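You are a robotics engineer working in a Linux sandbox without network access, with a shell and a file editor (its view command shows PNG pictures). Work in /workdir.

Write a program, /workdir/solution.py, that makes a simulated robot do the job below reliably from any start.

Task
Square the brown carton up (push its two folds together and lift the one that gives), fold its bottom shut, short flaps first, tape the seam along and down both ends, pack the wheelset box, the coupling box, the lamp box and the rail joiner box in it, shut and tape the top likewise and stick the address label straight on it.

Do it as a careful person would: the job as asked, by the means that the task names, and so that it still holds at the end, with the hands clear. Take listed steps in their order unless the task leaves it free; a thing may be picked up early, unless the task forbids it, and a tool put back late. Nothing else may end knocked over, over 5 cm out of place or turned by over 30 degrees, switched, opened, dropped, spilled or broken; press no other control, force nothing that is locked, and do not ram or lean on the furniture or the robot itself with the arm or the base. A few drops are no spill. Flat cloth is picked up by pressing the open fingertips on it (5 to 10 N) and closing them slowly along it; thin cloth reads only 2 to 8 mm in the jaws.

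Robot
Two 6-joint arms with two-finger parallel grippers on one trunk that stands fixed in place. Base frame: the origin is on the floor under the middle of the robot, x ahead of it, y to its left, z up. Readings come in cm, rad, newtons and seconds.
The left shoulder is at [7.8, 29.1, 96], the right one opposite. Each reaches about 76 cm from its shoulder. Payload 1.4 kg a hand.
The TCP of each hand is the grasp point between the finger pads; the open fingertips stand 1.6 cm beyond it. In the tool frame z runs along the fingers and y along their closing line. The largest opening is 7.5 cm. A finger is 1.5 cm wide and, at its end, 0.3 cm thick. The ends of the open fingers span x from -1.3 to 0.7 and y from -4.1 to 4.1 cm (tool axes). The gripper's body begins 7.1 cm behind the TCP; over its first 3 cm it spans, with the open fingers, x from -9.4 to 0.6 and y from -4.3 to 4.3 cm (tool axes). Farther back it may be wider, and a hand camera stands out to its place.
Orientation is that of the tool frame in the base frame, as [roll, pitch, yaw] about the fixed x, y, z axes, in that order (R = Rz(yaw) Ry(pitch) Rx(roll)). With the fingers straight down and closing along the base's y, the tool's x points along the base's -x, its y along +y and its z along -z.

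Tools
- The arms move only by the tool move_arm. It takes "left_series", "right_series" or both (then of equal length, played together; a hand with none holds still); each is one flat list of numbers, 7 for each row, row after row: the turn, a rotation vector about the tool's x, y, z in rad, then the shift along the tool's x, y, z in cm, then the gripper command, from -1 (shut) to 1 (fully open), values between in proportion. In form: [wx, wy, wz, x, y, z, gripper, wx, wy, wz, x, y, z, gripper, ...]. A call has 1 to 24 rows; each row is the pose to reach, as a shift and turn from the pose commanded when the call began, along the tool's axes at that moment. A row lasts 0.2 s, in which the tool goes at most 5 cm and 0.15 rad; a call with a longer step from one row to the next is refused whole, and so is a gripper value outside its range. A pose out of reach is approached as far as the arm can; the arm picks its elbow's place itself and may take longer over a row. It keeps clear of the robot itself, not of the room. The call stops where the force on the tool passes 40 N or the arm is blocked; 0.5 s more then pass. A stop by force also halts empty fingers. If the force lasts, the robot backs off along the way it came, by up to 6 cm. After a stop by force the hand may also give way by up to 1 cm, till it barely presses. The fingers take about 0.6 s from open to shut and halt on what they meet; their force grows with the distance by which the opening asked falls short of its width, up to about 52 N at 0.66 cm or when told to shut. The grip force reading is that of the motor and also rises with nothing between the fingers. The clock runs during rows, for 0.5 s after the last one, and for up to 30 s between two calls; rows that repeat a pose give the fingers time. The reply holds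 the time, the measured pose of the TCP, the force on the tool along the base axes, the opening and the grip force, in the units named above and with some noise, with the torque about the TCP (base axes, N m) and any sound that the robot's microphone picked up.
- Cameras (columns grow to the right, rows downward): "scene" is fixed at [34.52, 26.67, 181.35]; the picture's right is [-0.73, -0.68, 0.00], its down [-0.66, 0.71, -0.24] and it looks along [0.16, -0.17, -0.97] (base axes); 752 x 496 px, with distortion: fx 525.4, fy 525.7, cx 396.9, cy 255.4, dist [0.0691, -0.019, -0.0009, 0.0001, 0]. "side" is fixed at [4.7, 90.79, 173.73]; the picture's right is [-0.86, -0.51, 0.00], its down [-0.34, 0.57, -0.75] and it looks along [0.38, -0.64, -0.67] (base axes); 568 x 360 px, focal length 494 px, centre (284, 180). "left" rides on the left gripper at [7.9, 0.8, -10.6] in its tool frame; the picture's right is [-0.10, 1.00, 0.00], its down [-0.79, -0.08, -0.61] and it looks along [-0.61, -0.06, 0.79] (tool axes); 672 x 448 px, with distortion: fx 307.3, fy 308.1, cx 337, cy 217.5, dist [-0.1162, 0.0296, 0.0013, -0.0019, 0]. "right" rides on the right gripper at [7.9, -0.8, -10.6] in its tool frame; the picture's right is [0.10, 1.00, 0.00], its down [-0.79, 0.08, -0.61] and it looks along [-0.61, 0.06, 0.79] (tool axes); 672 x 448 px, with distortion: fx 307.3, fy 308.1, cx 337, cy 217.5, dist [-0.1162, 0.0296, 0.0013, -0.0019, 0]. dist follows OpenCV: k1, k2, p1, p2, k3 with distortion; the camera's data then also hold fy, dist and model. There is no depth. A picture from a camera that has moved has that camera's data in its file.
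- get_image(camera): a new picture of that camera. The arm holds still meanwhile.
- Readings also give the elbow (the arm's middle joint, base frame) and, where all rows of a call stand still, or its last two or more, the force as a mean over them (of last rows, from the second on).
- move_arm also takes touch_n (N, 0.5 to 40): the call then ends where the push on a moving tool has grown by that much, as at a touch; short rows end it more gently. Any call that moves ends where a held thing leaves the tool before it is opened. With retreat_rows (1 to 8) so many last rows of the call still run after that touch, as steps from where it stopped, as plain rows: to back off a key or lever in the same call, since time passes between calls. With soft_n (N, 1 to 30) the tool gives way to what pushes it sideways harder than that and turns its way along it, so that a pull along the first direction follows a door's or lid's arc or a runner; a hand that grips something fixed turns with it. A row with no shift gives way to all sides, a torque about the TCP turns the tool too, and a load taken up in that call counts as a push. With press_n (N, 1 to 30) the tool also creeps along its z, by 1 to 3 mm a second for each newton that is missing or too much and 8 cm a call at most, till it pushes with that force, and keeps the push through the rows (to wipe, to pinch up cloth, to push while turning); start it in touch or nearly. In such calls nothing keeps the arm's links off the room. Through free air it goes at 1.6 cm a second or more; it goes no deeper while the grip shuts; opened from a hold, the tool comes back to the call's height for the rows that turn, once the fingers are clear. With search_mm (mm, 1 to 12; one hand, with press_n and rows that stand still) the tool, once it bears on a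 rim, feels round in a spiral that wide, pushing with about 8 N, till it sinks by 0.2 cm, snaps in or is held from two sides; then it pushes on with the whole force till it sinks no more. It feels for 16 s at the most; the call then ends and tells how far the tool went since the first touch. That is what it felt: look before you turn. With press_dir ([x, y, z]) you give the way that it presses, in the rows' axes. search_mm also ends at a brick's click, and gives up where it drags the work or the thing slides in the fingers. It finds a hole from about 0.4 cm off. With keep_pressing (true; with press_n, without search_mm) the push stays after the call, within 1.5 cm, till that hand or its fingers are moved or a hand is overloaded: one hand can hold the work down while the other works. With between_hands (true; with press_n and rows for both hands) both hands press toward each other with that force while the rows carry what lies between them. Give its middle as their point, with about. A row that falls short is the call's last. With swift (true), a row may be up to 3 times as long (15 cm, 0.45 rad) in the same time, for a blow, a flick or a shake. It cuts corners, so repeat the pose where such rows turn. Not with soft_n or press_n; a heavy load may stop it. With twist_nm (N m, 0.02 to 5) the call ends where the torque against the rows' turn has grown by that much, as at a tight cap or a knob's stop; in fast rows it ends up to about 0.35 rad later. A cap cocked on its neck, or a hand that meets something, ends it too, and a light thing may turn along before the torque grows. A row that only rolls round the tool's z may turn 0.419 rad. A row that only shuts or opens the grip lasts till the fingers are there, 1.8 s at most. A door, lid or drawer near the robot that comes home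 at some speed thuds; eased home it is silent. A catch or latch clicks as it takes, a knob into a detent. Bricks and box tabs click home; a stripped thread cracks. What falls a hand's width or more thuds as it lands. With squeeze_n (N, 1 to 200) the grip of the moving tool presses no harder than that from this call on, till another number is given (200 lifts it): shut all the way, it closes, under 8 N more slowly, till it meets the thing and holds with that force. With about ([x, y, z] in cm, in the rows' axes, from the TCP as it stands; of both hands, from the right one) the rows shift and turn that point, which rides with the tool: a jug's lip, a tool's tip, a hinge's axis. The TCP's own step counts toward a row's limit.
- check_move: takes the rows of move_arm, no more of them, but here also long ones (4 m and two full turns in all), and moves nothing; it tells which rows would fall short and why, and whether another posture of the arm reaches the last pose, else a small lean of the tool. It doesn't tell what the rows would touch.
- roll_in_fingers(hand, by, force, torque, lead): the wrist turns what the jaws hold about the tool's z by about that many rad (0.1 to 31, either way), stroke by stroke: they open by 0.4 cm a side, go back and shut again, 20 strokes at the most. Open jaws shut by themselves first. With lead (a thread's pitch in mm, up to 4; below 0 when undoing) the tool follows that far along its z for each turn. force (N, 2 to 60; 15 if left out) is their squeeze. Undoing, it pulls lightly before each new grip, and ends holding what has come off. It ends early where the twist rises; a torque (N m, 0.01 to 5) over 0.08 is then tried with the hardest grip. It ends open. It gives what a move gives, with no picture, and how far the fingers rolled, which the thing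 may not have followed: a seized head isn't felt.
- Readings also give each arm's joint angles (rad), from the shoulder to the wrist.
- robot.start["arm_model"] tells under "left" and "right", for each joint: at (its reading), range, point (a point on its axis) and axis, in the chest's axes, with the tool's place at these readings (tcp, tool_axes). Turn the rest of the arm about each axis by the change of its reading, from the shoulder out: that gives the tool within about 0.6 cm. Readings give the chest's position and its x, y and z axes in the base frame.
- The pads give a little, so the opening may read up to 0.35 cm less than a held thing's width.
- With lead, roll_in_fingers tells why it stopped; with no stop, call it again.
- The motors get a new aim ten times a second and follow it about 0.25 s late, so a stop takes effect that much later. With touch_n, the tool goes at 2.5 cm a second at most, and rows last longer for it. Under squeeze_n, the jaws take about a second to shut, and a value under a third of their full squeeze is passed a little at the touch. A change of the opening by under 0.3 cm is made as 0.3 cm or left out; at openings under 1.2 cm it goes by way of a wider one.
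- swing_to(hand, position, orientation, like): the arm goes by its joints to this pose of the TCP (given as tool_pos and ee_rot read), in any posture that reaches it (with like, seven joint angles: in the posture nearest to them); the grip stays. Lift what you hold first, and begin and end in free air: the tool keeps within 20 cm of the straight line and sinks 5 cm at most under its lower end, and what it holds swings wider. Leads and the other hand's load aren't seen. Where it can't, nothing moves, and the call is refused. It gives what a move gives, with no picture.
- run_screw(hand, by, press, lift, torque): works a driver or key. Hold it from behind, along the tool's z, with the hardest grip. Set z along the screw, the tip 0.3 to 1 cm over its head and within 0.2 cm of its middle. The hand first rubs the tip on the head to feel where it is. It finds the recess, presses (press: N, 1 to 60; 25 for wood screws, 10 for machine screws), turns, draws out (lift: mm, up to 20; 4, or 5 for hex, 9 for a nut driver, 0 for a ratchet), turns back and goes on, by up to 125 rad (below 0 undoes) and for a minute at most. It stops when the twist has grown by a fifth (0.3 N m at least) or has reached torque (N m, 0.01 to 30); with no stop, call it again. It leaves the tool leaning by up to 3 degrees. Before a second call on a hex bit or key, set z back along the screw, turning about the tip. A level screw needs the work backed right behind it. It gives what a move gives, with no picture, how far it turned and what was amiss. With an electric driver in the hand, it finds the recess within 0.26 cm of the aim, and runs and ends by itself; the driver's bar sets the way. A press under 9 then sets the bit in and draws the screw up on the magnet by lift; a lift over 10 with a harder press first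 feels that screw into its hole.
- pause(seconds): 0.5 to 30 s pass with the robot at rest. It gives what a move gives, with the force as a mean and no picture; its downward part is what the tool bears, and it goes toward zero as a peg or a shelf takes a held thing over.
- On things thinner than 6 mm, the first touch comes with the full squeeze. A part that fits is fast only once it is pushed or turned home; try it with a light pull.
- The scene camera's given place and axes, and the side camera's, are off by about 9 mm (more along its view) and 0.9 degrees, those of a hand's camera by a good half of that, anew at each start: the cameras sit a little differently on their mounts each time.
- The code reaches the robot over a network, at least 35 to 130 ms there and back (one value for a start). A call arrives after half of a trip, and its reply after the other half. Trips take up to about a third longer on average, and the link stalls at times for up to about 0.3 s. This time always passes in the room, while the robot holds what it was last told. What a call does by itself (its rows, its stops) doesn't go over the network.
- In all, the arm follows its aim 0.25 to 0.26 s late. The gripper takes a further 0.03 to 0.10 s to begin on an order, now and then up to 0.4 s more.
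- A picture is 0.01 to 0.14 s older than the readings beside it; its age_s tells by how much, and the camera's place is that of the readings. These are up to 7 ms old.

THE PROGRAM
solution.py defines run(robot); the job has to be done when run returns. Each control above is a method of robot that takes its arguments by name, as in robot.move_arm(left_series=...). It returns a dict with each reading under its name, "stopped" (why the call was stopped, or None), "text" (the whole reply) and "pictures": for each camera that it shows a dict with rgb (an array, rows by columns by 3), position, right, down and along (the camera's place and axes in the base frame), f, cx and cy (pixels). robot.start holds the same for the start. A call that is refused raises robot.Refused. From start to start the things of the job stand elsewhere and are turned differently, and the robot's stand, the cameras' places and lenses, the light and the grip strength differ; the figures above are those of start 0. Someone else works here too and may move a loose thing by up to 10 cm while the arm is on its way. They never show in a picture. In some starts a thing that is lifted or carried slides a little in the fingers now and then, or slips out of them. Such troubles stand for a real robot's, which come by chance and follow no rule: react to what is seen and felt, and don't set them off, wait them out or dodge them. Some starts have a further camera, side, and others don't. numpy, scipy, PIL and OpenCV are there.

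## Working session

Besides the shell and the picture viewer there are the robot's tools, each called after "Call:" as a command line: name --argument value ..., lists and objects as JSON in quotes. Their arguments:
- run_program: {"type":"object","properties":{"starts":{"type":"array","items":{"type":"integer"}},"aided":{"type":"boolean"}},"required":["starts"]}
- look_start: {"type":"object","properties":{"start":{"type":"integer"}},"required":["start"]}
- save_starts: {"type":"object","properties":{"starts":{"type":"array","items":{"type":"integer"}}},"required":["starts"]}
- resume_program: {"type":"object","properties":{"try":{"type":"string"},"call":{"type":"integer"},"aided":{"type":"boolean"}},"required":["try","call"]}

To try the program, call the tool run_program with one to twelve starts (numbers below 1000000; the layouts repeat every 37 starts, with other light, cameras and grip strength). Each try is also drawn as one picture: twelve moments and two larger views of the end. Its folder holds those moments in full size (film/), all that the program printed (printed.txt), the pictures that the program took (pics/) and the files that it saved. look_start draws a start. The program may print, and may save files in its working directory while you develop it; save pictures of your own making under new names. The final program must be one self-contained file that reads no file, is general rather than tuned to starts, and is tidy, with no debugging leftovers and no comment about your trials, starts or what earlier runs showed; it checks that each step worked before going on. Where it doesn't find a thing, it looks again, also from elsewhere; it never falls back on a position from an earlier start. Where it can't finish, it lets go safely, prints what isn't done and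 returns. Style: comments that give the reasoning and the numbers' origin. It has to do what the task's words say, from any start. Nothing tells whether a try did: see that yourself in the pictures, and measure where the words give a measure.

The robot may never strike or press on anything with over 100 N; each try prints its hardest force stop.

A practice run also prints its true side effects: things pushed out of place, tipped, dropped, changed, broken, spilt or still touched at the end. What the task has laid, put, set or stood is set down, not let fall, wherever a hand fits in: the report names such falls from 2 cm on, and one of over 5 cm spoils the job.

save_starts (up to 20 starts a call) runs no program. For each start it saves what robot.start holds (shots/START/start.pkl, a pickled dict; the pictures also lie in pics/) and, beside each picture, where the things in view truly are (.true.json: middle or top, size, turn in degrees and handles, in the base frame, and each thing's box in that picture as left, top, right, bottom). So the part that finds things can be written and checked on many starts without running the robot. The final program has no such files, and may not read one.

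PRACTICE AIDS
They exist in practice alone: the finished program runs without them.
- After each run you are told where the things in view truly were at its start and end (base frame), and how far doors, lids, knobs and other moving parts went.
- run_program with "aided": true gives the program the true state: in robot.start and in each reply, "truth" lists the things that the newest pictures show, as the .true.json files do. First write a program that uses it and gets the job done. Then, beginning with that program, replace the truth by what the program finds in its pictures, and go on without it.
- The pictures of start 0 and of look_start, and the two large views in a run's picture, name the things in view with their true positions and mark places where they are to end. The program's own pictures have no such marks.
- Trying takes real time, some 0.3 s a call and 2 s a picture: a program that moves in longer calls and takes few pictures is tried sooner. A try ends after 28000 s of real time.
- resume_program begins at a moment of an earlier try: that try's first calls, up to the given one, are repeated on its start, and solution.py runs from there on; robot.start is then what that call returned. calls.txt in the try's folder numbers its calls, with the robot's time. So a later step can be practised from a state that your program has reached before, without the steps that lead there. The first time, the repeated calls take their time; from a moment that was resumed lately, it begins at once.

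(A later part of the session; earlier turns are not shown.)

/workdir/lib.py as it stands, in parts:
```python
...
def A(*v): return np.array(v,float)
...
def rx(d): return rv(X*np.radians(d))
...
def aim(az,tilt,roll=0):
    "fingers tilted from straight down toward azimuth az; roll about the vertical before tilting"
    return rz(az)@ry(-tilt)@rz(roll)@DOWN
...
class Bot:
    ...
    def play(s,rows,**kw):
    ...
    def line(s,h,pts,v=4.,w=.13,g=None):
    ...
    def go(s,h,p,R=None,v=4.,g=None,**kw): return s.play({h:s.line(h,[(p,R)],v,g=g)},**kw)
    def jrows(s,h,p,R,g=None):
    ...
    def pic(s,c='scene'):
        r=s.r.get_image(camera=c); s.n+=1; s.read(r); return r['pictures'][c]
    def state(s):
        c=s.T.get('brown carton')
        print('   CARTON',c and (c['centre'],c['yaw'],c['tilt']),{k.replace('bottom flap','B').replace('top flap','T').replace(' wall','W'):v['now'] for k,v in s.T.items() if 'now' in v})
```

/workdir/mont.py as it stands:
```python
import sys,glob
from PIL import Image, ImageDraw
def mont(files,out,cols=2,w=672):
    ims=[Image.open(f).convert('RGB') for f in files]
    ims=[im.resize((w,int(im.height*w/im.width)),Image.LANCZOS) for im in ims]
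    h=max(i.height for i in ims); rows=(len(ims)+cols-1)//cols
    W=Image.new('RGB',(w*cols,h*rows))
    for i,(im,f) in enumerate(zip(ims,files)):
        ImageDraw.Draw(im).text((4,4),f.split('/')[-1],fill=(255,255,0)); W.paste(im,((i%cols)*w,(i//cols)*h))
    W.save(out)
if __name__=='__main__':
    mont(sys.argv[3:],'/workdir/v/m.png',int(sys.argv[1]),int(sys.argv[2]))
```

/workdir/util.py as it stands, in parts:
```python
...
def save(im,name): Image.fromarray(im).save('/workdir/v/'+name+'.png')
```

View /workdir/v/a.png

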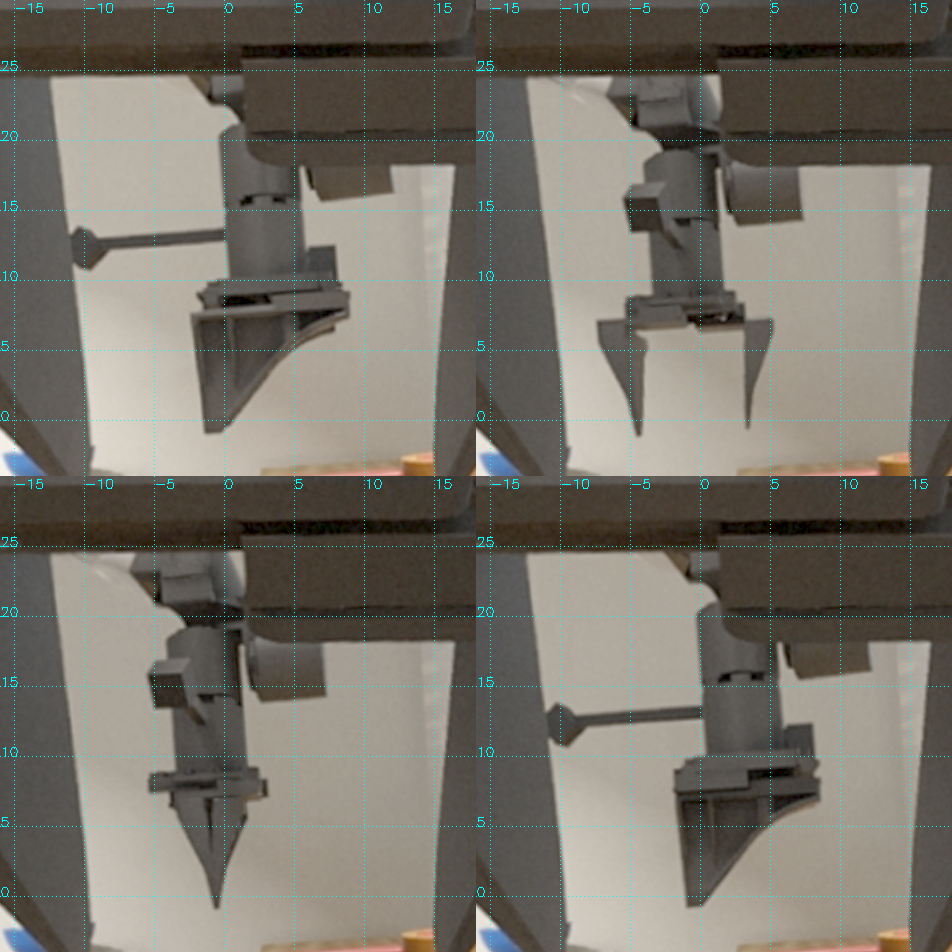

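```bash
cd /workdir
cat > solution.py <<'E'
import sys; sys.path.insert(0,'/workdir')
from lib import *
def tcp(tip,R): return np.array(tip)-1.6*R[:,2]
def run(robot):
    b=Bot(robot); L,R=b.L,b.R
    c=A(*b.T['brown carton']['centre']); c[2]=80
    lf=c+A(0,10.5,0); rf=c+A(0,-25,0)
    RL=rx(-10)@aim(0,12,0); RR=rx(20)@aim(0,15,0)
    b.play({L:b.jrows(L,lf+A(0,2,8),RL,-1),R:b.jrows(R,rf+A(0,-1.8,10),RR,-1)})
    for h,p in((L,lf+A(0,1.5,0)),(R,rf+A(0,-1.5,0))):
        b.go(h,tcp(p+Z*1.5,h.cR)); b.go(h,tcp(p-Z*1,h.cR),v=.5,touch_n=4); b.go(h,h.p+Z*.1)
    zl=L.cp[2]-tcp(lf,RL)[2]; zr=R.cp[2]-tcp(rf,RR)[2]
    b.pic('side')
    def pose(phi,sq,shift):
        f=np.radians(phi)
        l=lf+A(0,.3-sq-shift,zl); r=lf+A(0,-21-14.5*np.cos(f)-.3+sq-shift,14.5*np.sin(f)+zr)
        Rl=rx(-10-max(0,phi-30)*.6)@aim(0,12,0)
        b.play({L:b.line(L,[(tcp(l,Rl),Rl)],1),R:b.line(R,[(tcp(r,RR),RR)],1)})
        b.state()
    pose(0,0,0); pose(0,.3,0); pose(5,.3,0); pose(15,.3,0); pose(30,.3,1); b.pic('side'); pose(45,.3,3); pose(60,.3,6); b.pic('side'); pose(75,.3,9); pose(90,.3,12); b.pic('side');b.pic('scene')
E
```

```text
(no output)
```

Call:
run_program --starts '[31]' --aided true

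```text
start 31: the program ran to its end; ended at 22 s after 21 calls; force stops 2, the hardest at 43 N; side effects: carton is still touched; picture: runs/006_start31/film.png
truly, at the start (base frame, cm): brown carton middle [48.0, 20.5, 80.2], turned -90.0 degrees; wheelset box middle [45.0, -12.7, 83.1], turned 0.0 degrees; brown carton inside top [44.0, 20.5, 87.6], turned -90.0 degrees; coupling box middle [44.9, -22.1, 82.6], turned 2.0 degrees; lamp box middle [55.3, -12.7, 82.8], turned -2.0 degrees; rail joiner box middle [55.0, -22.1, 82.7], turned -2.0 degrees; address label middle [67.0, -17.5, 88.9], turned -90.0 degrees; spares board middle [56.0, -17.5, 80.7], turned -90.0 degrees; brown carton back bottom flap middle [39.7, 6.0, 81.1], turned to 0.0 degrees (shut 90.0, open 0.0); brown carton right bottom flap middle [40.1, 2.7, 80.4], turned to -0.0 degrees (shut 90.0, open 0.0); brown carton front bottom flap middle [39.7, 20.5, 80.2], turned to 0.0 degrees (shut 90.0, open 0.0); brown carton left bottom flap middle [40.1, 23.8, 80.8], turned to 0.0 degrees (shut 90.0, open 0.0); brown carton back wall middle [48.0, 6.0, 81.1], turned to 178.0 degrees (shut 90.0, open 0.0); label feeder middle [69.6, -17.5, 85.1], turned -90.0 degrees; brown carton right wall middle [48.0, 2.7, 80.4], turned to 2.0 degrees (shut 90.0, open 0.0); brown carton left wall middle [48.0, 23.8, 80.8], turned to 2.0 degrees (shut 90.0, open 0.0)
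truly, at the end (base frame, cm): brown carton middle [47.7, 16.4, 80.2], turned -89.0 degrees; wheelset box middle [44.9, -13.3, 83.1], turned 1.0 degrees; brown carton inside top [43.8, 16.3, 87.6], turned -89.0 degrees; coupling box middle [45.0, -22.6, 82.6], turned 3.0 degrees; lamp box middle [55.2, -13.1, 82.8], turned -1.0 degrees; rail joiner box middle [55.1, -22.5, 82.7], turned -1.0 degrees; address label middle [67.0, -17.7, 88.9], turned -89.0 degrees; brown carton left wall middle [47.7, 19.7, 80.8], turned to 2.0 degrees (shut 90.0, open 0.0); brown carton left top flap middle [55.5, 19.8, 80.8], turned to 0.0 degrees (shut 90.0, open 0.0); brown carton left bottom flap middle [39.8, 19.5, 80.8], turned to 0.0 degrees (shut 90.0, open 0.0); brown carton front top flap middle [56.0, 16.6, 80.2], turned to 0.0 degrees (shut 90.0, open 0.0); brown carton front bottom flap middle [39.5, 16.2, 80.2], turned to 0.1 degrees (shut 90.0, open 0.0); brown carton back wall middle [48.0, 1.9, 81.1], turned to 178.0 degrees (shut 90.0, open 0.0); red tape gun middle [50.9, 42.5, 82.9], turned 0.0 degrees; brown carton back bottom flap middle [39.8, 1.8, 81.1], turned to 0.0 degrees (shut 90.0, open 0.0); brown carton back top flap middle [56.3, 2.1, 81.1], turned to 0.0 degrees (shut 90.0, open 0.0)
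truly, parts that move: brown carton back bottom flap turns from 90 (shut) to 0 (open) degrees: 0 at the start, 0 to 0 on the way, 0 at the end; brown carton right bottom flap turns from 90 (shut) to 0 (open) degrees: -0 at the start, -0 to -0 on the way, 0 at the end; brown carton front bottom flap turns from 90 (shut) to 0 (open) degrees: 0 at the start, 0 to 0.1 on the way, 0.1 at the end; brown carton left bottom flap turns from 90 (shut) to 0 (open) degrees: 0 at the start, 0 to 0 on the way, 0 at the end; brown carton back wall turns from 90 (shut) to 0 (open) degrees: 178 at the start, 178 to 178 on the way, 178 at the end; brown carton right wall turns from 90 (shut) to 0 (open) degrees: 2 at the start, 2 to 2 on the way, 2 at the end; brown carton left wall turns from 90 (shut) to 0 (open) degrees: 2 at the start, 2 to 2 on the way, 2 at the end; brown carton left top flap turns from 90 (shut) to 0 (open) degrees: 0 at the start, 0 to 0 on the way, 0 at the end
B': 0.0, 'left B': 0.0, 'backW': 178.0, 'rightW': 2.0, 'leftW': 2.0, 'left T': 0.0, 'right T': -0.0, 'front T': 0.0}
#15 t17.4 l cmd[47.67 28.51 81.77] err[-0.05  0.22 -0.06] [ 1.2  0.  -0.3] F[-0.8  1.3  0.3] w0.0 gf46.4
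#15 t17.4 r cmd[47.59 -3.78 92.36] err[ 0.04  0.14 -0.21] [-0.3  0.1  0.3] F[-0.1 -0.3 -1. ] w0.0 gf40.9
   CARTON ([48.0, 17.7, 80.2], -89.0, 0) {'back B': 0.0, 'right B': -0.0, 'front B': 0.0, 'left B': 0.0, 'backW': 178.0, 'rightW': 2.0, 'leftW': 2.0, 'left T': 0.0, 'right T': -0.0, 'front T': 0.0}
#16 t18.6 l cmd[47.67 25.73 81.67] err[-0.03  2.11 -0.12] [ 5.6 -0.4 -0.1] F[-2.7 12.5 14.5] w0.0 gf45.8
#16 t18.6 r cmd[47.59 -3.78 94.67] err[0.15 0.11 0.  ] [-0.2 -0.1  0.2] F[-2.4 -0.9 -1.1] w0.0 gf40.2
   CARTON ([48.1, 17.0, 80.2], -89.0, 0) {'back B': 0.0, 'right B': -0.0, 'front B': 0.0, 'left B': 0.0, 'backW': 178.0, 'rightW': 2.0, 'leftW': 2.0, 'left T': 0.0, 'right T': -0.0, 'front T': 0.0}
#18 t20.1 l cmd[47.67 22.94 81.54] err[-0.02  5.06  0.23] [14.3 -0.5  0.5] F[ 0.   5.1 12.9] w0.87 gf0.0
#18 t20.1 r cmd[47.59 -3.28 96.12] err[ 0.05  0.08 -0.18] [-0.2 -0.1  0.3] F[ 0.6  0.  -0.6] w0.0 gf40.7
   !! ['stops so far: 1, the hardest at 43 N', 'stopped in row 3 (left hand): the force on the tool passed its limit at 43 N (the readings are from after the stop); the commanded pose is now the measured one']
   stopped stopped in row 3 (left hand): the force on the tool passed its limit at 43 N (the readings are from after the stop); the commanded pose is now the measured one
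   CARTON ([48.0, 16.5, 80.5], -90.0, 1) {'back B': 0.0, 'right B': -0.0, 'front B': 0.0, 'left B': 0.0, 'backW': 178.0, 'rightW': 2.0, 'leftW': 2.0, 'left T': 0.0, 'right T': -0.0, 'front T': 0.0}
#19 t21.7 l cmd[47.67 20.13 81.38] err[0.02 7.52 0.26] [21.  -0.4  0.9] F[-0.7  3.5  7.7] w0.0 gf0.1
#19 t21.7 r cmd[47.59 -2.53 96.61] err[0.02 0.02 0.1 ] [-0.1 -0.3  0.3] F[-0.4 -0.5  0.5] w0.0 gf40.7
   !! ['stops so far: 2, the hardest at 43 N', 'stopped in row 5 (left hand): the force on the tool passed its limit at 40 N (the readings are from after the stop); the commanded pose is now the measured one']
   stopped stopped in row 5 (left hand): the force on the tool passed its limit at 40 N (the readings are from after the stop); the commanded pose is now the measured one
   CARTON ([47.7, 16.4, 80.2], -89.0, 0) {'back B': 0.0, 'right B': 0.0, 'front B': 0.1, 'left B': 0.0, 'backW': 178.0, 'rightW': 2.0, 'leftW': 2.0, 'left T': 0.0, 'right T': -0.0, 'front T': 0.0}
```

```bash
cd /workdir; grep '^#' runs/006_start31/printed.txt | sed -n 3,18p | cut -c1-120;  python3 mont.py 2 640 $(ls runs/006_start31/pics/*side.png | sed -n 2,3p)
```

```text
#2 t3.7 l cmd[47.67 32.77 83.04] err[-0.07  0.29  0.06] [0.1 0.1 0.1] F[-0.6  0.   0.6] w0.0 gf46.0
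#3 t5.5 l cmd[47.67 32.77 80.54] err[0.03 0.15 1.19] [0.1 0.  0. ] F[1.3 0.5 2.9] w0.0 gf46.1
#4 t6.4 l cmd[47.7  32.92 81.83] err[-0.03 -0.06 -0.1 ] [ 0.1  0.  -0. ] F[1.4 0.5 1.1] w0.0 gf45.9
#5 t7.5 r cmd[47.59 -6.53 82.95] err[-0.33 -0.16  0.22] [-0.2 -0.2 -0.1] F[0.3 0.2 0.4] w0.0 gf40.9
#6 t9.1 r cmd[47.59 -6.53 80.45] err[-0.33 -0.14  1.56] [ 0.1  0.1 -0.2] F[-0.8 -1.   0.5] w0.0 gf40.8
#7 t9.9 r cmd[47.26 -6.67 82.11] err[ 0.09  0.03 -0.05] [-0.  -0.1 -0. ] F[-0.6 -0.5  1.4] w0.0 gf41.1
#9 t11.1 l cmd[47.67 31.57 81.83] err[ 0.02  0.49 -0.12] [ 1.4 -0.1 -0.2] F[1.9 2.8 4.4] w0.0 gf46.6
#9 t11.1 r cmd[47.59 -5.33 82.11] err[ 0.13 -0.06  0.01] [ 0.  -0.1  0. ] F[-2.2 -0.2  0.5] w0.0 gf40.8
#10 t12.0 l cmd[47.67 31.27 81.83] err[ 0.02  0.52 -0.11] [ 1.7 -0.1 -0.2] F[1.  2.4 1.8] w0.0 gf46.1
#10 t12.0 r cmd[47.59 -5.03 82.11] err[ 0.14 -0.04 -0.01] [ 0.1 -0.2  0.1] F[ 1.7  0.6 -0.5] w0.0 gf40.7
#11 t13.1 l cmd[47.67 31.27 81.83] err[ 0.03  0.22 -0.1 ] [ 1.  -0.2 -0.4] F[ 1.7 -0.8  0.3] w0.0 gf46.2
#11 t13.1 r cmd[47.59 -4.97 83.37] err[ 0.05  0.02 -0.1 ] [-0.2  0.1  0.2] F[ 2.3  0.8 -0.8] w0.0 gf40.9
#12 t14.3 l cmd[47.67 31.27 81.83] err[ 0.02  0.19 -0.1 ] [ 0.9 -0.2 -0.3] F[ 0.4  0.  -0.1] w0.0 gf46.4
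#12 t14.3 r cmd[47.59 -4.53 85.86] err[ 0.08  0.03 -0.2 ] [-0.3  0.1  0.3] F[1.3 0.5 0.1] w0.0 gf40.8
#13 t15.7 l cmd[47.67 30.27 81.83] err[ 0.03  0.3  -0.06] [ 1.3 -0.1 -0.3] F[0.5 0.5 0.8] w0.0 gf45.4
#13 t15.7 r cmd[47.59 -4.09 89.36] err[-0.02  0.02 -0.15] [-0.3  0.1  0.3] F[ 0.7  0.2 -1.7] w0.0 gf40.3
```

View /workdir/v/m.png

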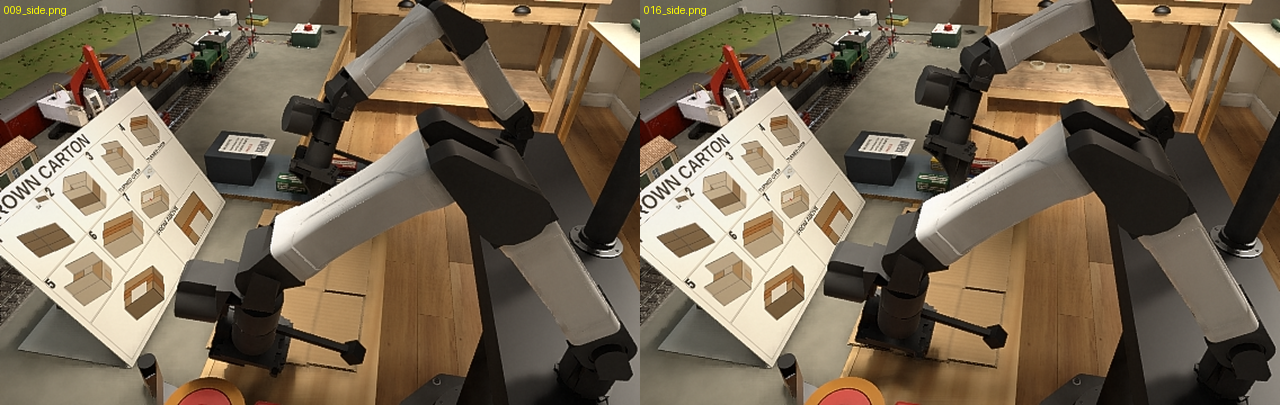

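```bash
cd /workdir; cat > solution.py <<'E'
import sys; sys.path.insert(0,'/workdir')
from lib import *
def tcp(tip,R): return np.array(tip)-1.6*R[:,2]
def run(robot):
    b=Bot(robot); L,R=b.L,b.R
    b.verbose=False
    c=A(*b.T['brown carton']['centre']); c[2]=80
    lf=c+A(0,10.5,0); rf=c+A(0,-25,0)
    RL=rx(-10)@aim(0,12,0); RR=rx(20)@aim(0,15,0)
    b.play({L:b.jrows(L,lf+A(0,2,8),RL,-1),R:b.jrows(R,rf+A(0,-1.8,10),RR,-1)})
    for h,p in((L,lf+A(0,1.5,0)),(R,rf+A(0,-1.5,0))):
        b.go(h,tcp(p+Z*1.5,h.cR)); b.go(h,tcp(p-Z*1,h.cR),v=.5,touch_n=4); b.go(h,h.p+Z*.25)
    b.verbose=True
    b.go(L,L.cp-Y*1.3)
    b.go(R,R.cp+Y*5,v=.4,touch_n=4)
    b.pic('right'); b.pic('left'); b.state()
    l0=L.cp.copy(); r0=R.cp.copy()
    def pose(phi,sq,shift):
        f=np.radians(phi)
        l=l0+A(0,-sq-shift,0); r=r0+A(0,14.5-14.5*np.cos(f)+sq-shift,14.5*np.sin(f))
        Rl=rx(-10-max(0,phi-30)*.6)@aim(0,12,0)
        l=l+1.6*RL[:,2]-1.6*Rl[:,2]
        b.play({L:b.line(L,[(l,Rl)],1),R:b.line(R,[(r,RR)],1)})
        b.state()
        return b.T['left wall']['now']>phi/2
    pose(0,.3,0); pose(5,.3,0)
    if not pose(15,.3,0): return
    for a,s in ((30,1),(45,3),(60,6),(75,9),(90,12)):
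        if not pose(a,.3,s): break
    b.pic('side');b.pic('scene')
E
```

```text
(no output)
```

Call:
run_program --starts '[31]' --aided true

```text
start 31: the program ran to its end; ended at 17 s after 14 calls; force stops 0; side effects: carton right is still touched; carton left is still touched; picture: runs/007_start31/film.png
truly, at the start (base frame, cm): brown carton middle [48.0, 20.5, 80.2], turned -90.0 degrees; wheelset box middle [45.0, -12.7, 83.1], turned 0.0 degrees; brown carton inside top [44.0, 20.5, 87.6], turned -90.0 degrees; coupling box middle [44.9, -22.1, 82.6], turned 2.0 degrees; lamp box middle [55.3, -12.7, 82.8], turned -2.0 degrees; rail joiner box middle [55.0, -22.1, 82.7], turned -2.0 degrees; address label middle [67.0, -17.5, 88.9], turned -90.0 degrees; spares board middle [56.0, -17.5, 80.7], turned -90.0 degrees; brown carton back bottom flap middle [39.7, 6.0, 81.1], turned to 0.0 degrees (shut 90.0, open 0.0); brown carton right bottom flap middle [40.1, 2.7, 80.4], turned to -0.0 degrees (shut 90.0, open 0.0); brown carton front bottom flap middle [39.7, 20.5, 80.2], turned to 0.0 degrees (shut 90.0, open 0.0); brown carton left bottom flap middle [40.1, 23.8, 80.8], turned to 0.0 degrees (shut 90.0, open 0.0); brown carton back wall middle [48.0, 6.0, 81.1], turned to 178.0 degrees (shut 90.0, open 0.0); label feeder middle [69.6, -17.5, 85.1], turned -90.0 degrees; brown carton right wall middle [48.0, 2.7, 80.4], turned to 2.0 degrees (shut 90.0, open 0.0); brown carton left wall middle [48.0, 23.8, 80.8], turned to 2.0 degrees (shut 90.0, open 0.0)
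truly, at the end (base frame, cm): brown carton middle [48.0, 20.7, 81.2], turned -90.0 degrees; wheelset box middle [45.0, -12.7, 83.1], turned 0.0 degrees; brown carton inside top [44.0, 21.4, 88.6], turned -90.0 degrees; coupling box middle [44.9, -22.1, 82.6], turned 2.0 degrees; lamp box middle [55.3, -12.7, 82.8], turned -2.0 degrees; rail joiner box middle [55.0, -22.1, 82.7], turned -2.0 degrees; address label middle [67.0, -17.5, 88.9], turned -90.0 degrees; brown carton left wall middle [48.0, 24.0, 81.5], turned to 2.0 degrees (shut 90.0, open 0.0); brown carton right wall middle [48.0, 3.0, 83.2], turned to 2.0 degrees (shut 90.0, open 0.0); brown carton left bottom flap middle [40.1, 24.0, 81.5], turned to 0.0 degrees (shut 90.0, open 0.0); brown carton right bottom flap middle [40.1, 3.0, 83.2], turned to -0.0 degrees (shut 90.0, open 0.0); brown carton back wall middle [48.0, 6.4, 83.5], turned to 178.0 degrees (shut 90.0, open 0.0); brown carton left top flap middle [55.9, 24.0, 81.5], turned to 0.0 degrees (shut 90.0, open 0.0); red tape gun middle [50.9, 42.5, 82.9], turned 0.0 degrees; brown carton front bottom flap middle [39.7, 20.7, 81.2], turned to 0.0 degrees (shut 90.0, open 0.0); brown carton back bottom flap middle [39.7, 6.4, 83.5], turned to 0.0 degrees (shut 90.0, open 0.0)
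truly, parts that move: brown carton back bottom flap turns from 90 (shut) to 0 (open) degrees: 0 at the start, 0 to 0 on the way, 0 at the end; brown carton right bottom flap turns from 90 (shut) to 0 (open) degrees: -0 at the start, -0 to -0 on the way, -0 at the end; brown carton front bottom flap turns from 90 (shut) to 0 (open) degrees: 0 at the start, 0 to 0 on the way, 0 at the end; brown carton left bottom flap turns from 90 (shut) to 0 (open) degrees: 0 at the start, 0 to 0 on the way, 0 at the end; brown carton back wall turns from 90 (shut) to 0 (open) degrees: 178 at the start, 178 to 178 on the way, 178 at the end; brown carton right wall turns from 90 (shut) to 0 (open) degrees: 2 at the start, 2 to 2 on the way, 2 at the end; brown carton left wall turns from 90 (shut) to 0 (open) degrees: 2 at the start, 2 to 2 on the way, 2 at the end; brown carton left top flap turns from 90 (shut) to 0 (open) degrees: 0 at the start, 0 to 0 on the way, 0 at the end
tool got"]
   stopped stopped in row 6 (left hand): the force on the tool changed by as much as was asked; the commanded pose now lies on the row's line, as far along as the tool got
   !! ["stopped in row 5 (right hand): the force on the tool changed by as much as was asked; the commanded pose now lies on the row's line, as far along as the tool got"]
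   stopped stopped in row 5 (right hand): the force on the tool changed by as much as was asked; the commanded pose now lies on the row's line, as far along as the tool got
#8 t10.8 l cmd[47.7  31.62 81.98] err[-0.2  -0.13 -0.14] [-0.1  0.3 -0.1] F[ 0.6  0.2 -1.1] w0.0 gf46.5
#9 t13.1 r cmd[47.25 -1.68 82.25] err[ 0.09 -3.02 -0.17] [-0.7 -0.  -0.1] F[-0.1  0.4  0.3] w0.0 gf40.7
   !! ["stopped in row 8 (right hand): the force on the tool changed by as much as was asked; the commanded pose now lies on the row's line, as far along as the tool got"]
   stopped stopped in row 8 (right hand): the force on the tool changed by as much as was asked; the commanded pose now lies on the row's line, as far along as the tool got
   CARTON ([48.0, 20.7, 80.2], -90.0, 0) {'back B': 0.0, 'right B': -0.0, 'front B': 0.0, 'left B': 0.0, 'backW': 178.0, 'rightW': 2.0, 'leftW': 2.0, 'left T': 0.0, 'right T': -0.0, 'front T': 0.0}
#12 t14.2 l cmd[47.7  31.32 81.98] err[-0.2   0.14 -0.2 ] [ 0.5  0.2 -0.2] F[1.  1.8 1.1] w0.0 gf45.9
#12 t14.2 r cmd[47.34 -4.4  82.08] err[-0.03 -0.09 -0.03] [-0.3 -0.2  0. ] F[-2.  -2.4 -0.7] w0.0 gf40.4
   CARTON ([48.0, 20.6, 80.2], -90.0, 0) {'back B': 0.0, 'right B': -0.0, 'front B': 0.0, 'left B': 0.0, 'backW': 178.0, 'rightW': 2.0, 'leftW': 2.0, 'left T': 0.0, 'right T': -0.0, 'front T': 0.0}
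#13 t15.3 l cmd[47.7  31.32 81.98] err[-0.2   0.14 -0.2 ] [ 0.5  0.2 -0.2] F[ 1.6  1.6 -0.1] w0.0 gf46.2
#13 t15.3 r cmd[47.34 -4.34 83.34] err[-0.15 -0.12 -0.07] [-0.4 -0.1  0.1] F[ 0.7 -1.9 -1. ] w0.0 gf40.9
   CARTON ([48.0, 20.6, 80.5], -90.0, 2) {'back B': 0.0, 'right B': -0.0, 'front B': 0.0, 'left B': 0.0, 'backW': 178.0, 'rightW': 2.0, 'leftW': 2.0, 'left T': 0.0, 'right T': -0.0, 'front T': 0.0}
#14 t16.5 l cmd[47.7  31.32 81.98] err[-0.21  0.18 -0.21] [ 0.6  0.3 -0.3] F[ 1.2  1.3 -0.5] w0.0 gf45.5
#14 t16.5 r cmd[47.34 -3.91 85.83] err[-0.08 -0.34 -0.23] [-0.8  0.2  0.1] F[-0.8 -2.4 -0.3] w0.0 gf40.4
   CARTON ([48.0, 20.7, 81.2], -90.0, 6) {'back B': 0.0, 'right B': -0.0, 'front B': 0.0, 'left B': 0.0, 'backW': 178.0, 'rightW': 2.0, 'leftW': 2.0, 'left T': 0.0, 'right T': -0.0, 'front T': 0.0}
```

```bash
cd /workdir; cat > solution.py <<'E'
import sys; sys.path.insert(0,'/workdir')
from lib import *
def tcp(tip,R): return np.array(tip)-1.6*R[:,2]
def run(robot):
    b=Bot(robot); L,R=b.L,b.R
    for i in range(8):
        b.play({L:b.line(L,[(L.cp-Y*.3,None)],1),R:b.line(R,[(R.cp+Y*.3,None)],1)})
        print('      ',b.T['left wall']['now'],b.T['brown carton']['centre'],b.T['brown carton']['tilt'])
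        if b.T['left wall']['now']>20: break
E
```

```text
(no output)
```

Call:
resume_program --try "007_start31" --call 14 --aided true

```text
start 31: the program ran to its end; ended at 23 s after 8 calls; force stops 0; side effects: carton right is still touched; carton left is still touched; picture: runs/008_start31/film.png
truly, at the start (base frame, cm): brown carton middle [48.0, 20.5, 80.2], turned -90.0 degrees; wheelset box middle [45.0, -12.7, 83.1], turned 0.0 degrees; brown carton inside top [44.0, 20.5, 87.6], turned -90.0 degrees; coupling box middle [44.9, -22.1, 82.6], turned 2.0 degrees; lamp box middle [55.3, -12.7, 82.8], turned -2.0 degrees; rail joiner box middle [55.0, -22.1, 82.7], turned -2.0 degrees; address label middle [67.0, -17.5, 88.9], turned -90.0 degrees; spares board middle [56.0, -17.5, 80.7], turned -90.0 degrees; brown carton back bottom flap middle [39.7, 6.0, 81.1], turned to 0.0 degrees (shut 90.0, open 0.0); brown carton right bottom flap middle [40.1, 2.7, 80.4], turned to -0.0 degrees (shut 90.0, open 0.0); brown carton front bottom flap middle [39.7, 20.5, 80.2], turned to 0.0 degrees (shut 90.0, open 0.0); brown carton left bottom flap middle [40.1, 23.8, 80.8], turned to 0.0 degrees (shut 90.0, open 0.0); brown carton back wall middle [48.0, 6.0, 81.1], turned to 178.0 degrees (shut 90.0, open 0.0); label feeder middle [69.6, -17.5, 85.1], turned -90.0 degrees; brown carton right wall middle [48.0, 2.7, 80.4], turned to 2.0 degrees (shut 90.0, open 0.0); brown carton left wall middle [48.0, 23.8, 80.8], turned to 2.0 degrees (shut 90.0, open 0.0)
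truly, at the end (base frame, cm): brown carton middle [48.0, 20.7, 81.1], turned -90.0 degrees; wheelset box middle [45.0, -12.7, 83.1], turned 0.0 degrees; brown carton inside top [44.0, 21.3, 88.5], turned -90.0 degrees; coupling box middle [44.9, -22.1, 82.6], turned 2.0 degrees; lamp box middle [55.3, -12.7, 82.8], turned -2.0 degrees; rail joiner box middle [55.0, -22.1, 82.7], turned -2.0 degrees; address label middle [67.0, -17.5, 88.9], turned -90.0 degrees; brown carton left wall middle [48.0, 24.0, 81.4], turned to 2.0 degrees (shut 90.0, open 0.0); brown carton right wall middle [47.9, 3.0, 82.9], turned to 2.0 degrees (shut 90.0, open 0.0); brown carton left bottom flap middle [40.1, 24.0, 81.4], turned to 0.0 degrees (shut 90.0, open 0.0); brown carton right bottom flap middle [40.1, 3.0, 82.9], turned to -0.0 degrees (shut 90.0, open 0.0); brown carton back wall middle [48.0, 6.3, 83.2], turned to 178.0 degrees (shut 90.0, open 0.0); brown carton left top flap middle [55.9, 24.0, 81.4], turned to 0.0 degrees (shut 90.0, open 0.0); red tape gun middle [50.9, 42.5, 82.9], turned 0.0 degrees; brown carton front bottom flap middle [39.7, 20.7, 81.1], turned to 0.0 degrees (shut 90.0, open 0.0); brown carton back bottom flap middle [39.7, 6.3, 83.2], turned to 0.0 degrees (shut 90.0, open 0.0)
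truly, parts that move: brown carton back bottom flap turns from 90 (shut) to 0 (open) degrees: 0 at the start, 0 to 0 on the way, 0 at the end; brown carton right bottom flap turns from 90 (shut) to 0 (open) degrees: -0 at the start, -0 to -0 on the way, -0 at the end; brown carton front bottom flap turns from 90 (shut) to 0 (open) degrees: 0 at the start, 0 to 0 on the way, 0 at the end; brown carton left bottom flap turns from 90 (shut) to 0 (open) degrees: 0 at the start, 0 to 0 on the way, 0 at the end; brown carton back wall turns from 90 (shut) to 0 (open) degrees: 178 at the start, 178 to 178 on the way, 178 at the end; brown carton right wall turns from 90 (shut) to 0 (open) degrees: 2 at the start, 2 to 2 on the way, 2 at the end; brown carton left wall turns from 90 (shut) to 0 (open) degrees: 2 at the start, 2 to 2 on the way, 2 at the end; brown carton left top flap turns from 90 (shut) to 0 (open) degrees: 0 at the start, 0 to 0 on the way, 0 at the end
#1 t17.4 l cmd[47.48 31.17 81.79] err[ 0.01  0.28 -0.04] [ 0.8 -0.2 -0.1] F[2.  3.2 1.7] w0.0 gf45.8
#1 t17.4 r cmd[47.26 -3.96 85.6 ] err[ 0.   -0.24  0.11] [-0.3 -0.1  0. ] F[-1.9 -4.5 -0.8] w0.0 gf40.3
       2.0 [48.0, 20.7, 81.2] 6
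#2 t18.2 l cmd[47.48 30.87 81.79] err[ 0.    0.55 -0.05] [ 1.4 -0.1 -0.1] F[1.4 3.4 1.4] w0.0 gf45.3
#2 t18.2 r cmd[47.26 -3.66 85.6 ] err[ 0.05 -0.48  0.01] [-1.  -0.4 -0.1] F[-1.7 -2.9  0. ] w0.0 gf40.6
       2.0 [48.0, 20.7, 81.2] 6
#3 t19.1 l cmd[47.48 30.57 81.79] err[ 0.    0.78 -0.02] [ 2.  -0.1 -0.1] F[1.6 3.4 1.8] w0.0 gf46.2
#3 t19.1 r cmd[47.26 -3.36 85.6 ] err[ 0.07 -0.72 -0.09] [-1.7 -0.2 -0.1] F[-3.1 -5.7  0.3] w0.0 gf41.6
       2.0 [48.0, 20.7, 81.2] 6
#4 t20.0 l cmd[47.48 30.27 81.79] err[ 0.01  1.02 -0.05] [ 2.8 -0.1 -0.1] F[0.6 5.  3.3] w0.0 gf45.8
#4 t20.0 r cmd[47.26 -3.06 85.6 ] err[ 0.06 -0.98 -0.13] [-2.2 -0.2 -0.2] F[-2.  -5.7  0.1] w0.0 gf40.5
       2.0 [48.0, 20.7, 81.2] 5
#5 t20.9 l cmd[47.48 29.97 81.79] err[ 0.01  1.25 -0.07] [ 3.4 -0.1 -0.2] F[0.5 6.  3.9] w0.0 gf46.3
#5 t20.9 r cmd[47.26 -2.76 85.6 ] err[-0.02 -1.25 -0.18] [-3.1 -0.2 -0.2] F[-1.6 -6.9  0.3] w0.0 gf40.5
       2.0 [48.0, 20.7, 81.1] 5
#6 t21.7 l cmd[47.48 29.67 81.79] err[ 0.01  1.5  -0.08] [ 4.2 -0.2 -0.1] F[0.3 7.6 4.5] w0.0 gf46.0
#6 t21.7 r cmd[47.26 -2.46 85.6 ] err[-0.07 -1.51 -0.23] [-3.6 -0.2 -0.2] F[-1.3 -6.5  0. ] w0.0 gf40.4
       2.0 [48.0, 20.7, 81.1] 5
#7 t22.6 l cmd[47.48 29.37 81.79] err[ 0.01  1.78 -0.07] [ 4.8 -0.2 -0.2] F[0.7 8.5 4.3] w0.0 gf45.9
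#7 t22.6 r cmd[47.26 -2.16 85.6 ] err[-0.06 -1.8  -0.38] [-4.3 -0.  -0.3] F[-1.6 -8.8  0.2] w0.0 gf40.9
       2.0 [48.0, 20.7, 81.1] 5
#8 t23.4 l cmd[47.48 29.07 81.79] err[ 0.01  2.03 -0.08] [ 5.4 -0.2 -0.3] F[1.3 9.9 3.9] w0.0 gf46.1
#8 t23.4 r cmd[47.26 -1.86 85.6 ] err[-0.11 -2.02 -0.39] [-5.1  0.  -0.2] F[-0.8 -8.8  0.1] w0.0 gf41.0
       2.0 [48.0, 20.7, 81.1] 5
```

```bash
cd /workdir; cat > solution.py <<'E'
import sys; sys.path.insert(0,'/workdir')
from lib import *
def tcp(tip,R): return np.array(tip)-1.6*R[:,2]
def run(robot):
    b=Bot(robot); L,R=b.L,b.R
    l0,r0,RL,RR=L.p.copy(),R.p.copy(),L.Rm.copy(),R.Rm.copy()
    for i in range(12):
        b.play({L:b.line(L,[(A(*(L.cp+l0-L.p))*A(1,0,1)+Y*(L.cp[1]-.6),RL@L.Rm.T@L.cR)],1),R:b.line(R,[(A(*(R.cp+r0-R.p))*A(1,0,1)+Y*(R.cp[1]+.6),RR@R.Rm.T@R.cR)],1)})
        print('      ',b.T['left wall']['now'],b.T['brown carton']['centre'],b.T['brown carton']['tilt'])
        if b.T['left wall']['now']>10 or b.last['stopped']: break
    b.pic('right');b.pic('left')
E
```

```text
(no output)
```

Call:
resume_program --try "007_start31" --call 14 --aided true

```text
start 31: the program ran to its end; ended at 27 s after 14 calls; force stops 0; side effects: carton right is still touched; carton left is still touched; picture: runs/009_start31/film.png
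truly, at the start (base frame, cm): brown carton middle [48.0, 20.5, 80.2], turned -90.0 degrees; wheelset box middle [45.0, -12.7, 83.1], turned 0.0 degrees; brown carton inside top [44.0, 20.5, 87.6], turned -90.0 degrees; coupling box middle [44.9, -22.1, 82.6], turned 2.0 degrees; lamp box middle [55.3, -12.7, 82.8], turned -2.0 degrees; rail joiner box middle [55.0, -22.1, 82.7], turned -2.0 degrees; address label middle [67.0, -17.5, 88.9], turned -90.0 degrees; spares board middle [56.0, -17.5, 80.7], turned -90.0 degrees; brown carton back bottom flap middle [39.7, 6.0, 81.1], turned to 0.0 degrees (shut 90.0, open 0.0); brown carton right bottom flap middle [40.1, 2.7, 80.4], turned to -0.0 degrees (shut 90.0, open 0.0); brown carton front bottom flap middle [39.7, 20.5, 80.2], turned to 0.0 degrees (shut 90.0, open 0.0); brown carton left bottom flap middle [40.1, 23.8, 80.8], turned to 0.0 degrees (shut 90.0, open 0.0); brown carton back wall middle [48.0, 6.0, 81.1], turned to 178.0 degrees (shut 90.0, open 0.0); label feeder middle [69.6, -17.5, 85.1], turned -90.0 degrees; brown carton right wall middle [48.0, 2.7, 80.4], turned to 2.0 degrees (shut 90.0, open 0.0); brown carton left wall middle [48.0, 23.8, 80.8], turned to 2.0 degrees (shut 90.0, open 0.0)
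truly, at the end (base frame, cm): brown carton middle [48.2, 20.7, 81.0], turned -90.0 degrees; wheelset box middle [45.0, -12.7, 83.1], turned 0.0 degrees; brown carton inside top [44.2, 21.3, 88.4], turned -90.0 degrees; coupling box middle [44.9, -22.1, 82.6], turned 2.0 degrees; lamp box middle [55.3, -12.7, 82.8], turned -2.0 degrees; rail joiner box middle [55.0, -22.1, 82.7], turned -2.0 degrees; address label middle [67.0, -17.5, 88.9], turned -90.0 degrees; brown carton left wall middle [48.2, 24.0, 81.4], turned to 2.0 degrees (shut 90.0, open 0.0); brown carton right wall middle [48.2, 3.0, 82.7], turned to 2.0 degrees (shut 90.0, open 0.0); brown carton left bottom flap middle [40.3, 24.0, 81.4], turned to 0.0 degrees (shut 90.0, open 0.0); brown carton right bottom flap middle [40.3, 3.0, 82.7], turned to -0.0 degrees (shut 90.0, open 0.0); brown carton back wall middle [48.2, 6.3, 83.1], turned to 178.0 degrees (shut 90.0, open 0.0); brown carton left top flap middle [56.0, 24.0, 81.4], turned to 0.0 degrees (shut 90.0, open 0.0); red tape gun middle [50.9, 42.5, 82.9], turned 0.0 degrees; brown carton front bottom flap middle [39.9, 20.7, 81.0], turned to 0.0 degrees (shut 90.0, open 0.0); brown carton back bottom flap middle [39.9, 6.3, 83.1], turned to 0.0 degrees (shut 90.0, open 0.0)
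truly, parts that move: brown carton back bottom flap turns from 90 (shut) to 0 (open) degrees: 0 at the start, 0 to 0 on the way, 0 at the end; brown carton right bottom flap turns from 90 (shut) to 0 (open) degrees: -0 at the start, -0 to -0 on the way, -0 at the end; brown carton front bottom flap turns from 90 (shut) to 0 (open) degrees: 0 at the start, 0 to 0 on the way, 0 at the end; brown carton left bottom flap turns from 90 (shut) to 0 (open) degrees: 0 at the start, 0 to 0 on the way, 0 at the end; brown carton back wall turns from 90 (shut) to 0 (open) degrees: 178 at the start, 178 to 178 on the way, 178 at the end; brown carton right wall turns from 90 (shut) to 0 (open) degrees: 2 at the start, 2 to 2 on the way, 2 at the end; brown carton left wall turns from 90 (shut) to 0 (open) degrees: 2 at the start, 2 to 2 on the way, 2 at the end; brown carton left top flap turns from 90 (shut) to 0 (open) degrees: 0 at the start, 0 to 0 on the way, 0 at the end
-6.8 -0.6] w0.0 gf41.1
       2.0 [48.0, 20.7, 81.1] 5
#3 t19.3 l cmd[47.47 29.67 81.86] err[ 0.06  1.64 -0.12] [ 4.3 -0.5 -0.4] F[-1.   5.2  1. ] w0.0 gf46.2
#3 t19.3 r cmd[47.28 -2.46 85.77] err[-0.08 -1.5  -0.34] [-3.9 -0.1 -0.1] F[-0.1 -6.8  1.1] w0.0 gf41.5
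       2.0 [48.0, 20.7, 81.1] 5
#4 t20.1 l cmd[47.42 29.07 81.91] err[ 0.12  2.11 -0.18] [ 5.6 -0.4 -0.4] F[-1.8  8.6  2. ] w0.0 gf45.7
#4 t20.1 r cmd[47.34 -1.86 85.94] err[-0.29 -2.08 -0.62] [-5.6  0.5 -0.6] F[ -2.  -10.8  -0.1] w0.0 gf40.9
       2.0 [48.0, 20.7, 81.1] 5
#5 t20.9 l cmd[47.36 28.47 81.97] err[ 0.19  2.6  -0.26] [ 6.9 -0.6 -0.6] F[ 1.3 11.1  6.3] w0.0 gf45.7
#5 t20.9 r cmd[47.55 -1.26 86.22] err[-0.43 -2.63 -0.91] [-7.2  0.8 -1. ] F[ 2.6 -9.   1.2] w0.0 gf40.8
       2.0 [48.0, 20.7, 81.1] 5
#6 t21.8 l cmd[47.29 27.87 82.05] err[ 0.23  3.12 -0.29] [ 8.3 -1.  -0.6] F[ 0.7 13.5  4.8] w0.0 gf46.3
#6 t21.8 r cmd[47.69 -0.66 86.51] err[-0.55 -3.16 -1.16] [-8.7  1.1 -1.2] F[ -2.2 -12.4   0. ] w0.0 gf40.5
       2.0 [48.0, 20.7, 81.1] 5
#7 t22.8 l cmd[47.25 27.27 82.08] err[ 0.29  3.66 -0.37] [ 9.6 -1.1 -0.7] F[ 0.3 15.2  6.1] w0.0 gf45.8
#7 t22.8 r cmd[47.81 -0.06 86.76] err[-0.56 -3.72 -1.51] [-9.9  1.1 -1.4] F[  4.2 -14.1   0.4] w0.0 gf40.7
       2.0 [48.1, 20.7, 81.1] 5
#8 t23.6 l cmd[47.19 26.67 82.16] err[ 0.35  4.16 -0.48] [11.2 -1.4 -0.8] F[-0.6 17.3  7.8] w0.0 gf45.9
#8 t23.6 r cmd[47.82  0.54 87.11] err[-0.56 -4.22 -1.61] [-11.3   1.2  -1.5] F[ -3.8 -17.8   0.4] w0.0 gf40.7
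       2.0 [48.1, 20.7, 81.2] 5
#9 t24.5 l cmd[47.13 26.07 82.27] err[ 0.42  4.71 -0.6 ] [12.8 -1.7 -0.9] F[ 1.3 18.7  9.7] w0.0 gf45.4
#9 t24.5 r cmd[47.82  1.14 87.21] err[-0.57 -4.76 -1.9 ] [-12.6   1.3  -1.6] F[ -1.4 -18.6   0.1] w0.0 gf40.5
       2.0 [48.1, 20.7, 81.1] 5
#10 t25.3 l cmd[47.06 25.47 82.39] err[ 0.49  5.25 -0.75] [14.4 -2.1 -0.8] F[ 0.4 20.3  9.2] w0.0 gf45.1
#10 t25.3 r cmd[47.83  1.74 87.5 ] err[-0.59 -5.27 -2.2 ] [-14.1   1.1  -1.9] F[  3.8 -17.1   1.2] w0.0 gf40.8
       2.0 [48.1, 20.7, 81.1] 5
#11 t26.2 l cmd[46.99 24.87 82.54] err[ 0.56  5.76 -0.9 ] [15.8 -2.2 -1. ] F[-1.2 23.4  8.7] w0.0 gf45.8
#11 t26.2 r cmd[47.85  2.34 87.8 ] err[-0.5  -5.81 -2.55] [-15.8   0.8  -2.2] F[ -1.4 -22.2   1.4] w0.0 gf40.1
       2.0 [48.1, 20.7, 81.1] 5
#12 t27.0 l cmd[46.92 24.27 82.69] err[ 0.69  6.29 -1.04] [17.5 -2.2 -1.1] F[-2.4 24.4  6.7] w0.0 gf45.1
#12 t27.0 r cmd[47.76  2.94 88.15] err[-0.41 -6.32 -2.89] [-17.2   0.6  -2.5] F[  4.1 -22.2   2.3] w0.0 gf40.2
       2.0 [48.2, 20.7, 81.0] 5
```

```bash
cd /workdir; ls runs/009_start31/pics/ | tr '\n' ' '; python3 -c "
from PIL import Image
import glob
W=Image.new('RGB',(1400,1000))
r=sorted(glob.glob('runs/009_start31/pics/*right.png'))[-1]; l=sorted(glob.glob('runs/009_start31/pics/*left.png'))[-1]
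W.paste(Image.open(l).crop((230,60,440,210)).resize((700,500),Image.LANCZOS),(0,0))
W.paste(Image.open(r).crop((230,60,440,210)).resize((700,500),Image.LANCZOS),(700,0))
W.paste(Image.open('runs/004_start31/pics/010_left.png').crop((200,60,410,210)).resize((700,500),Image.LANCZOS),(0,500))
W.paste(Image.open('runs/004_start31/pics/011_right.png').crop((280,60,490,210)).resize((700,500),Image.LANCZOS),(700,500))
W.save('v/a.png')
"
```

```text
033_right.json 033_right.png 034_left.json 034_left.png 
```

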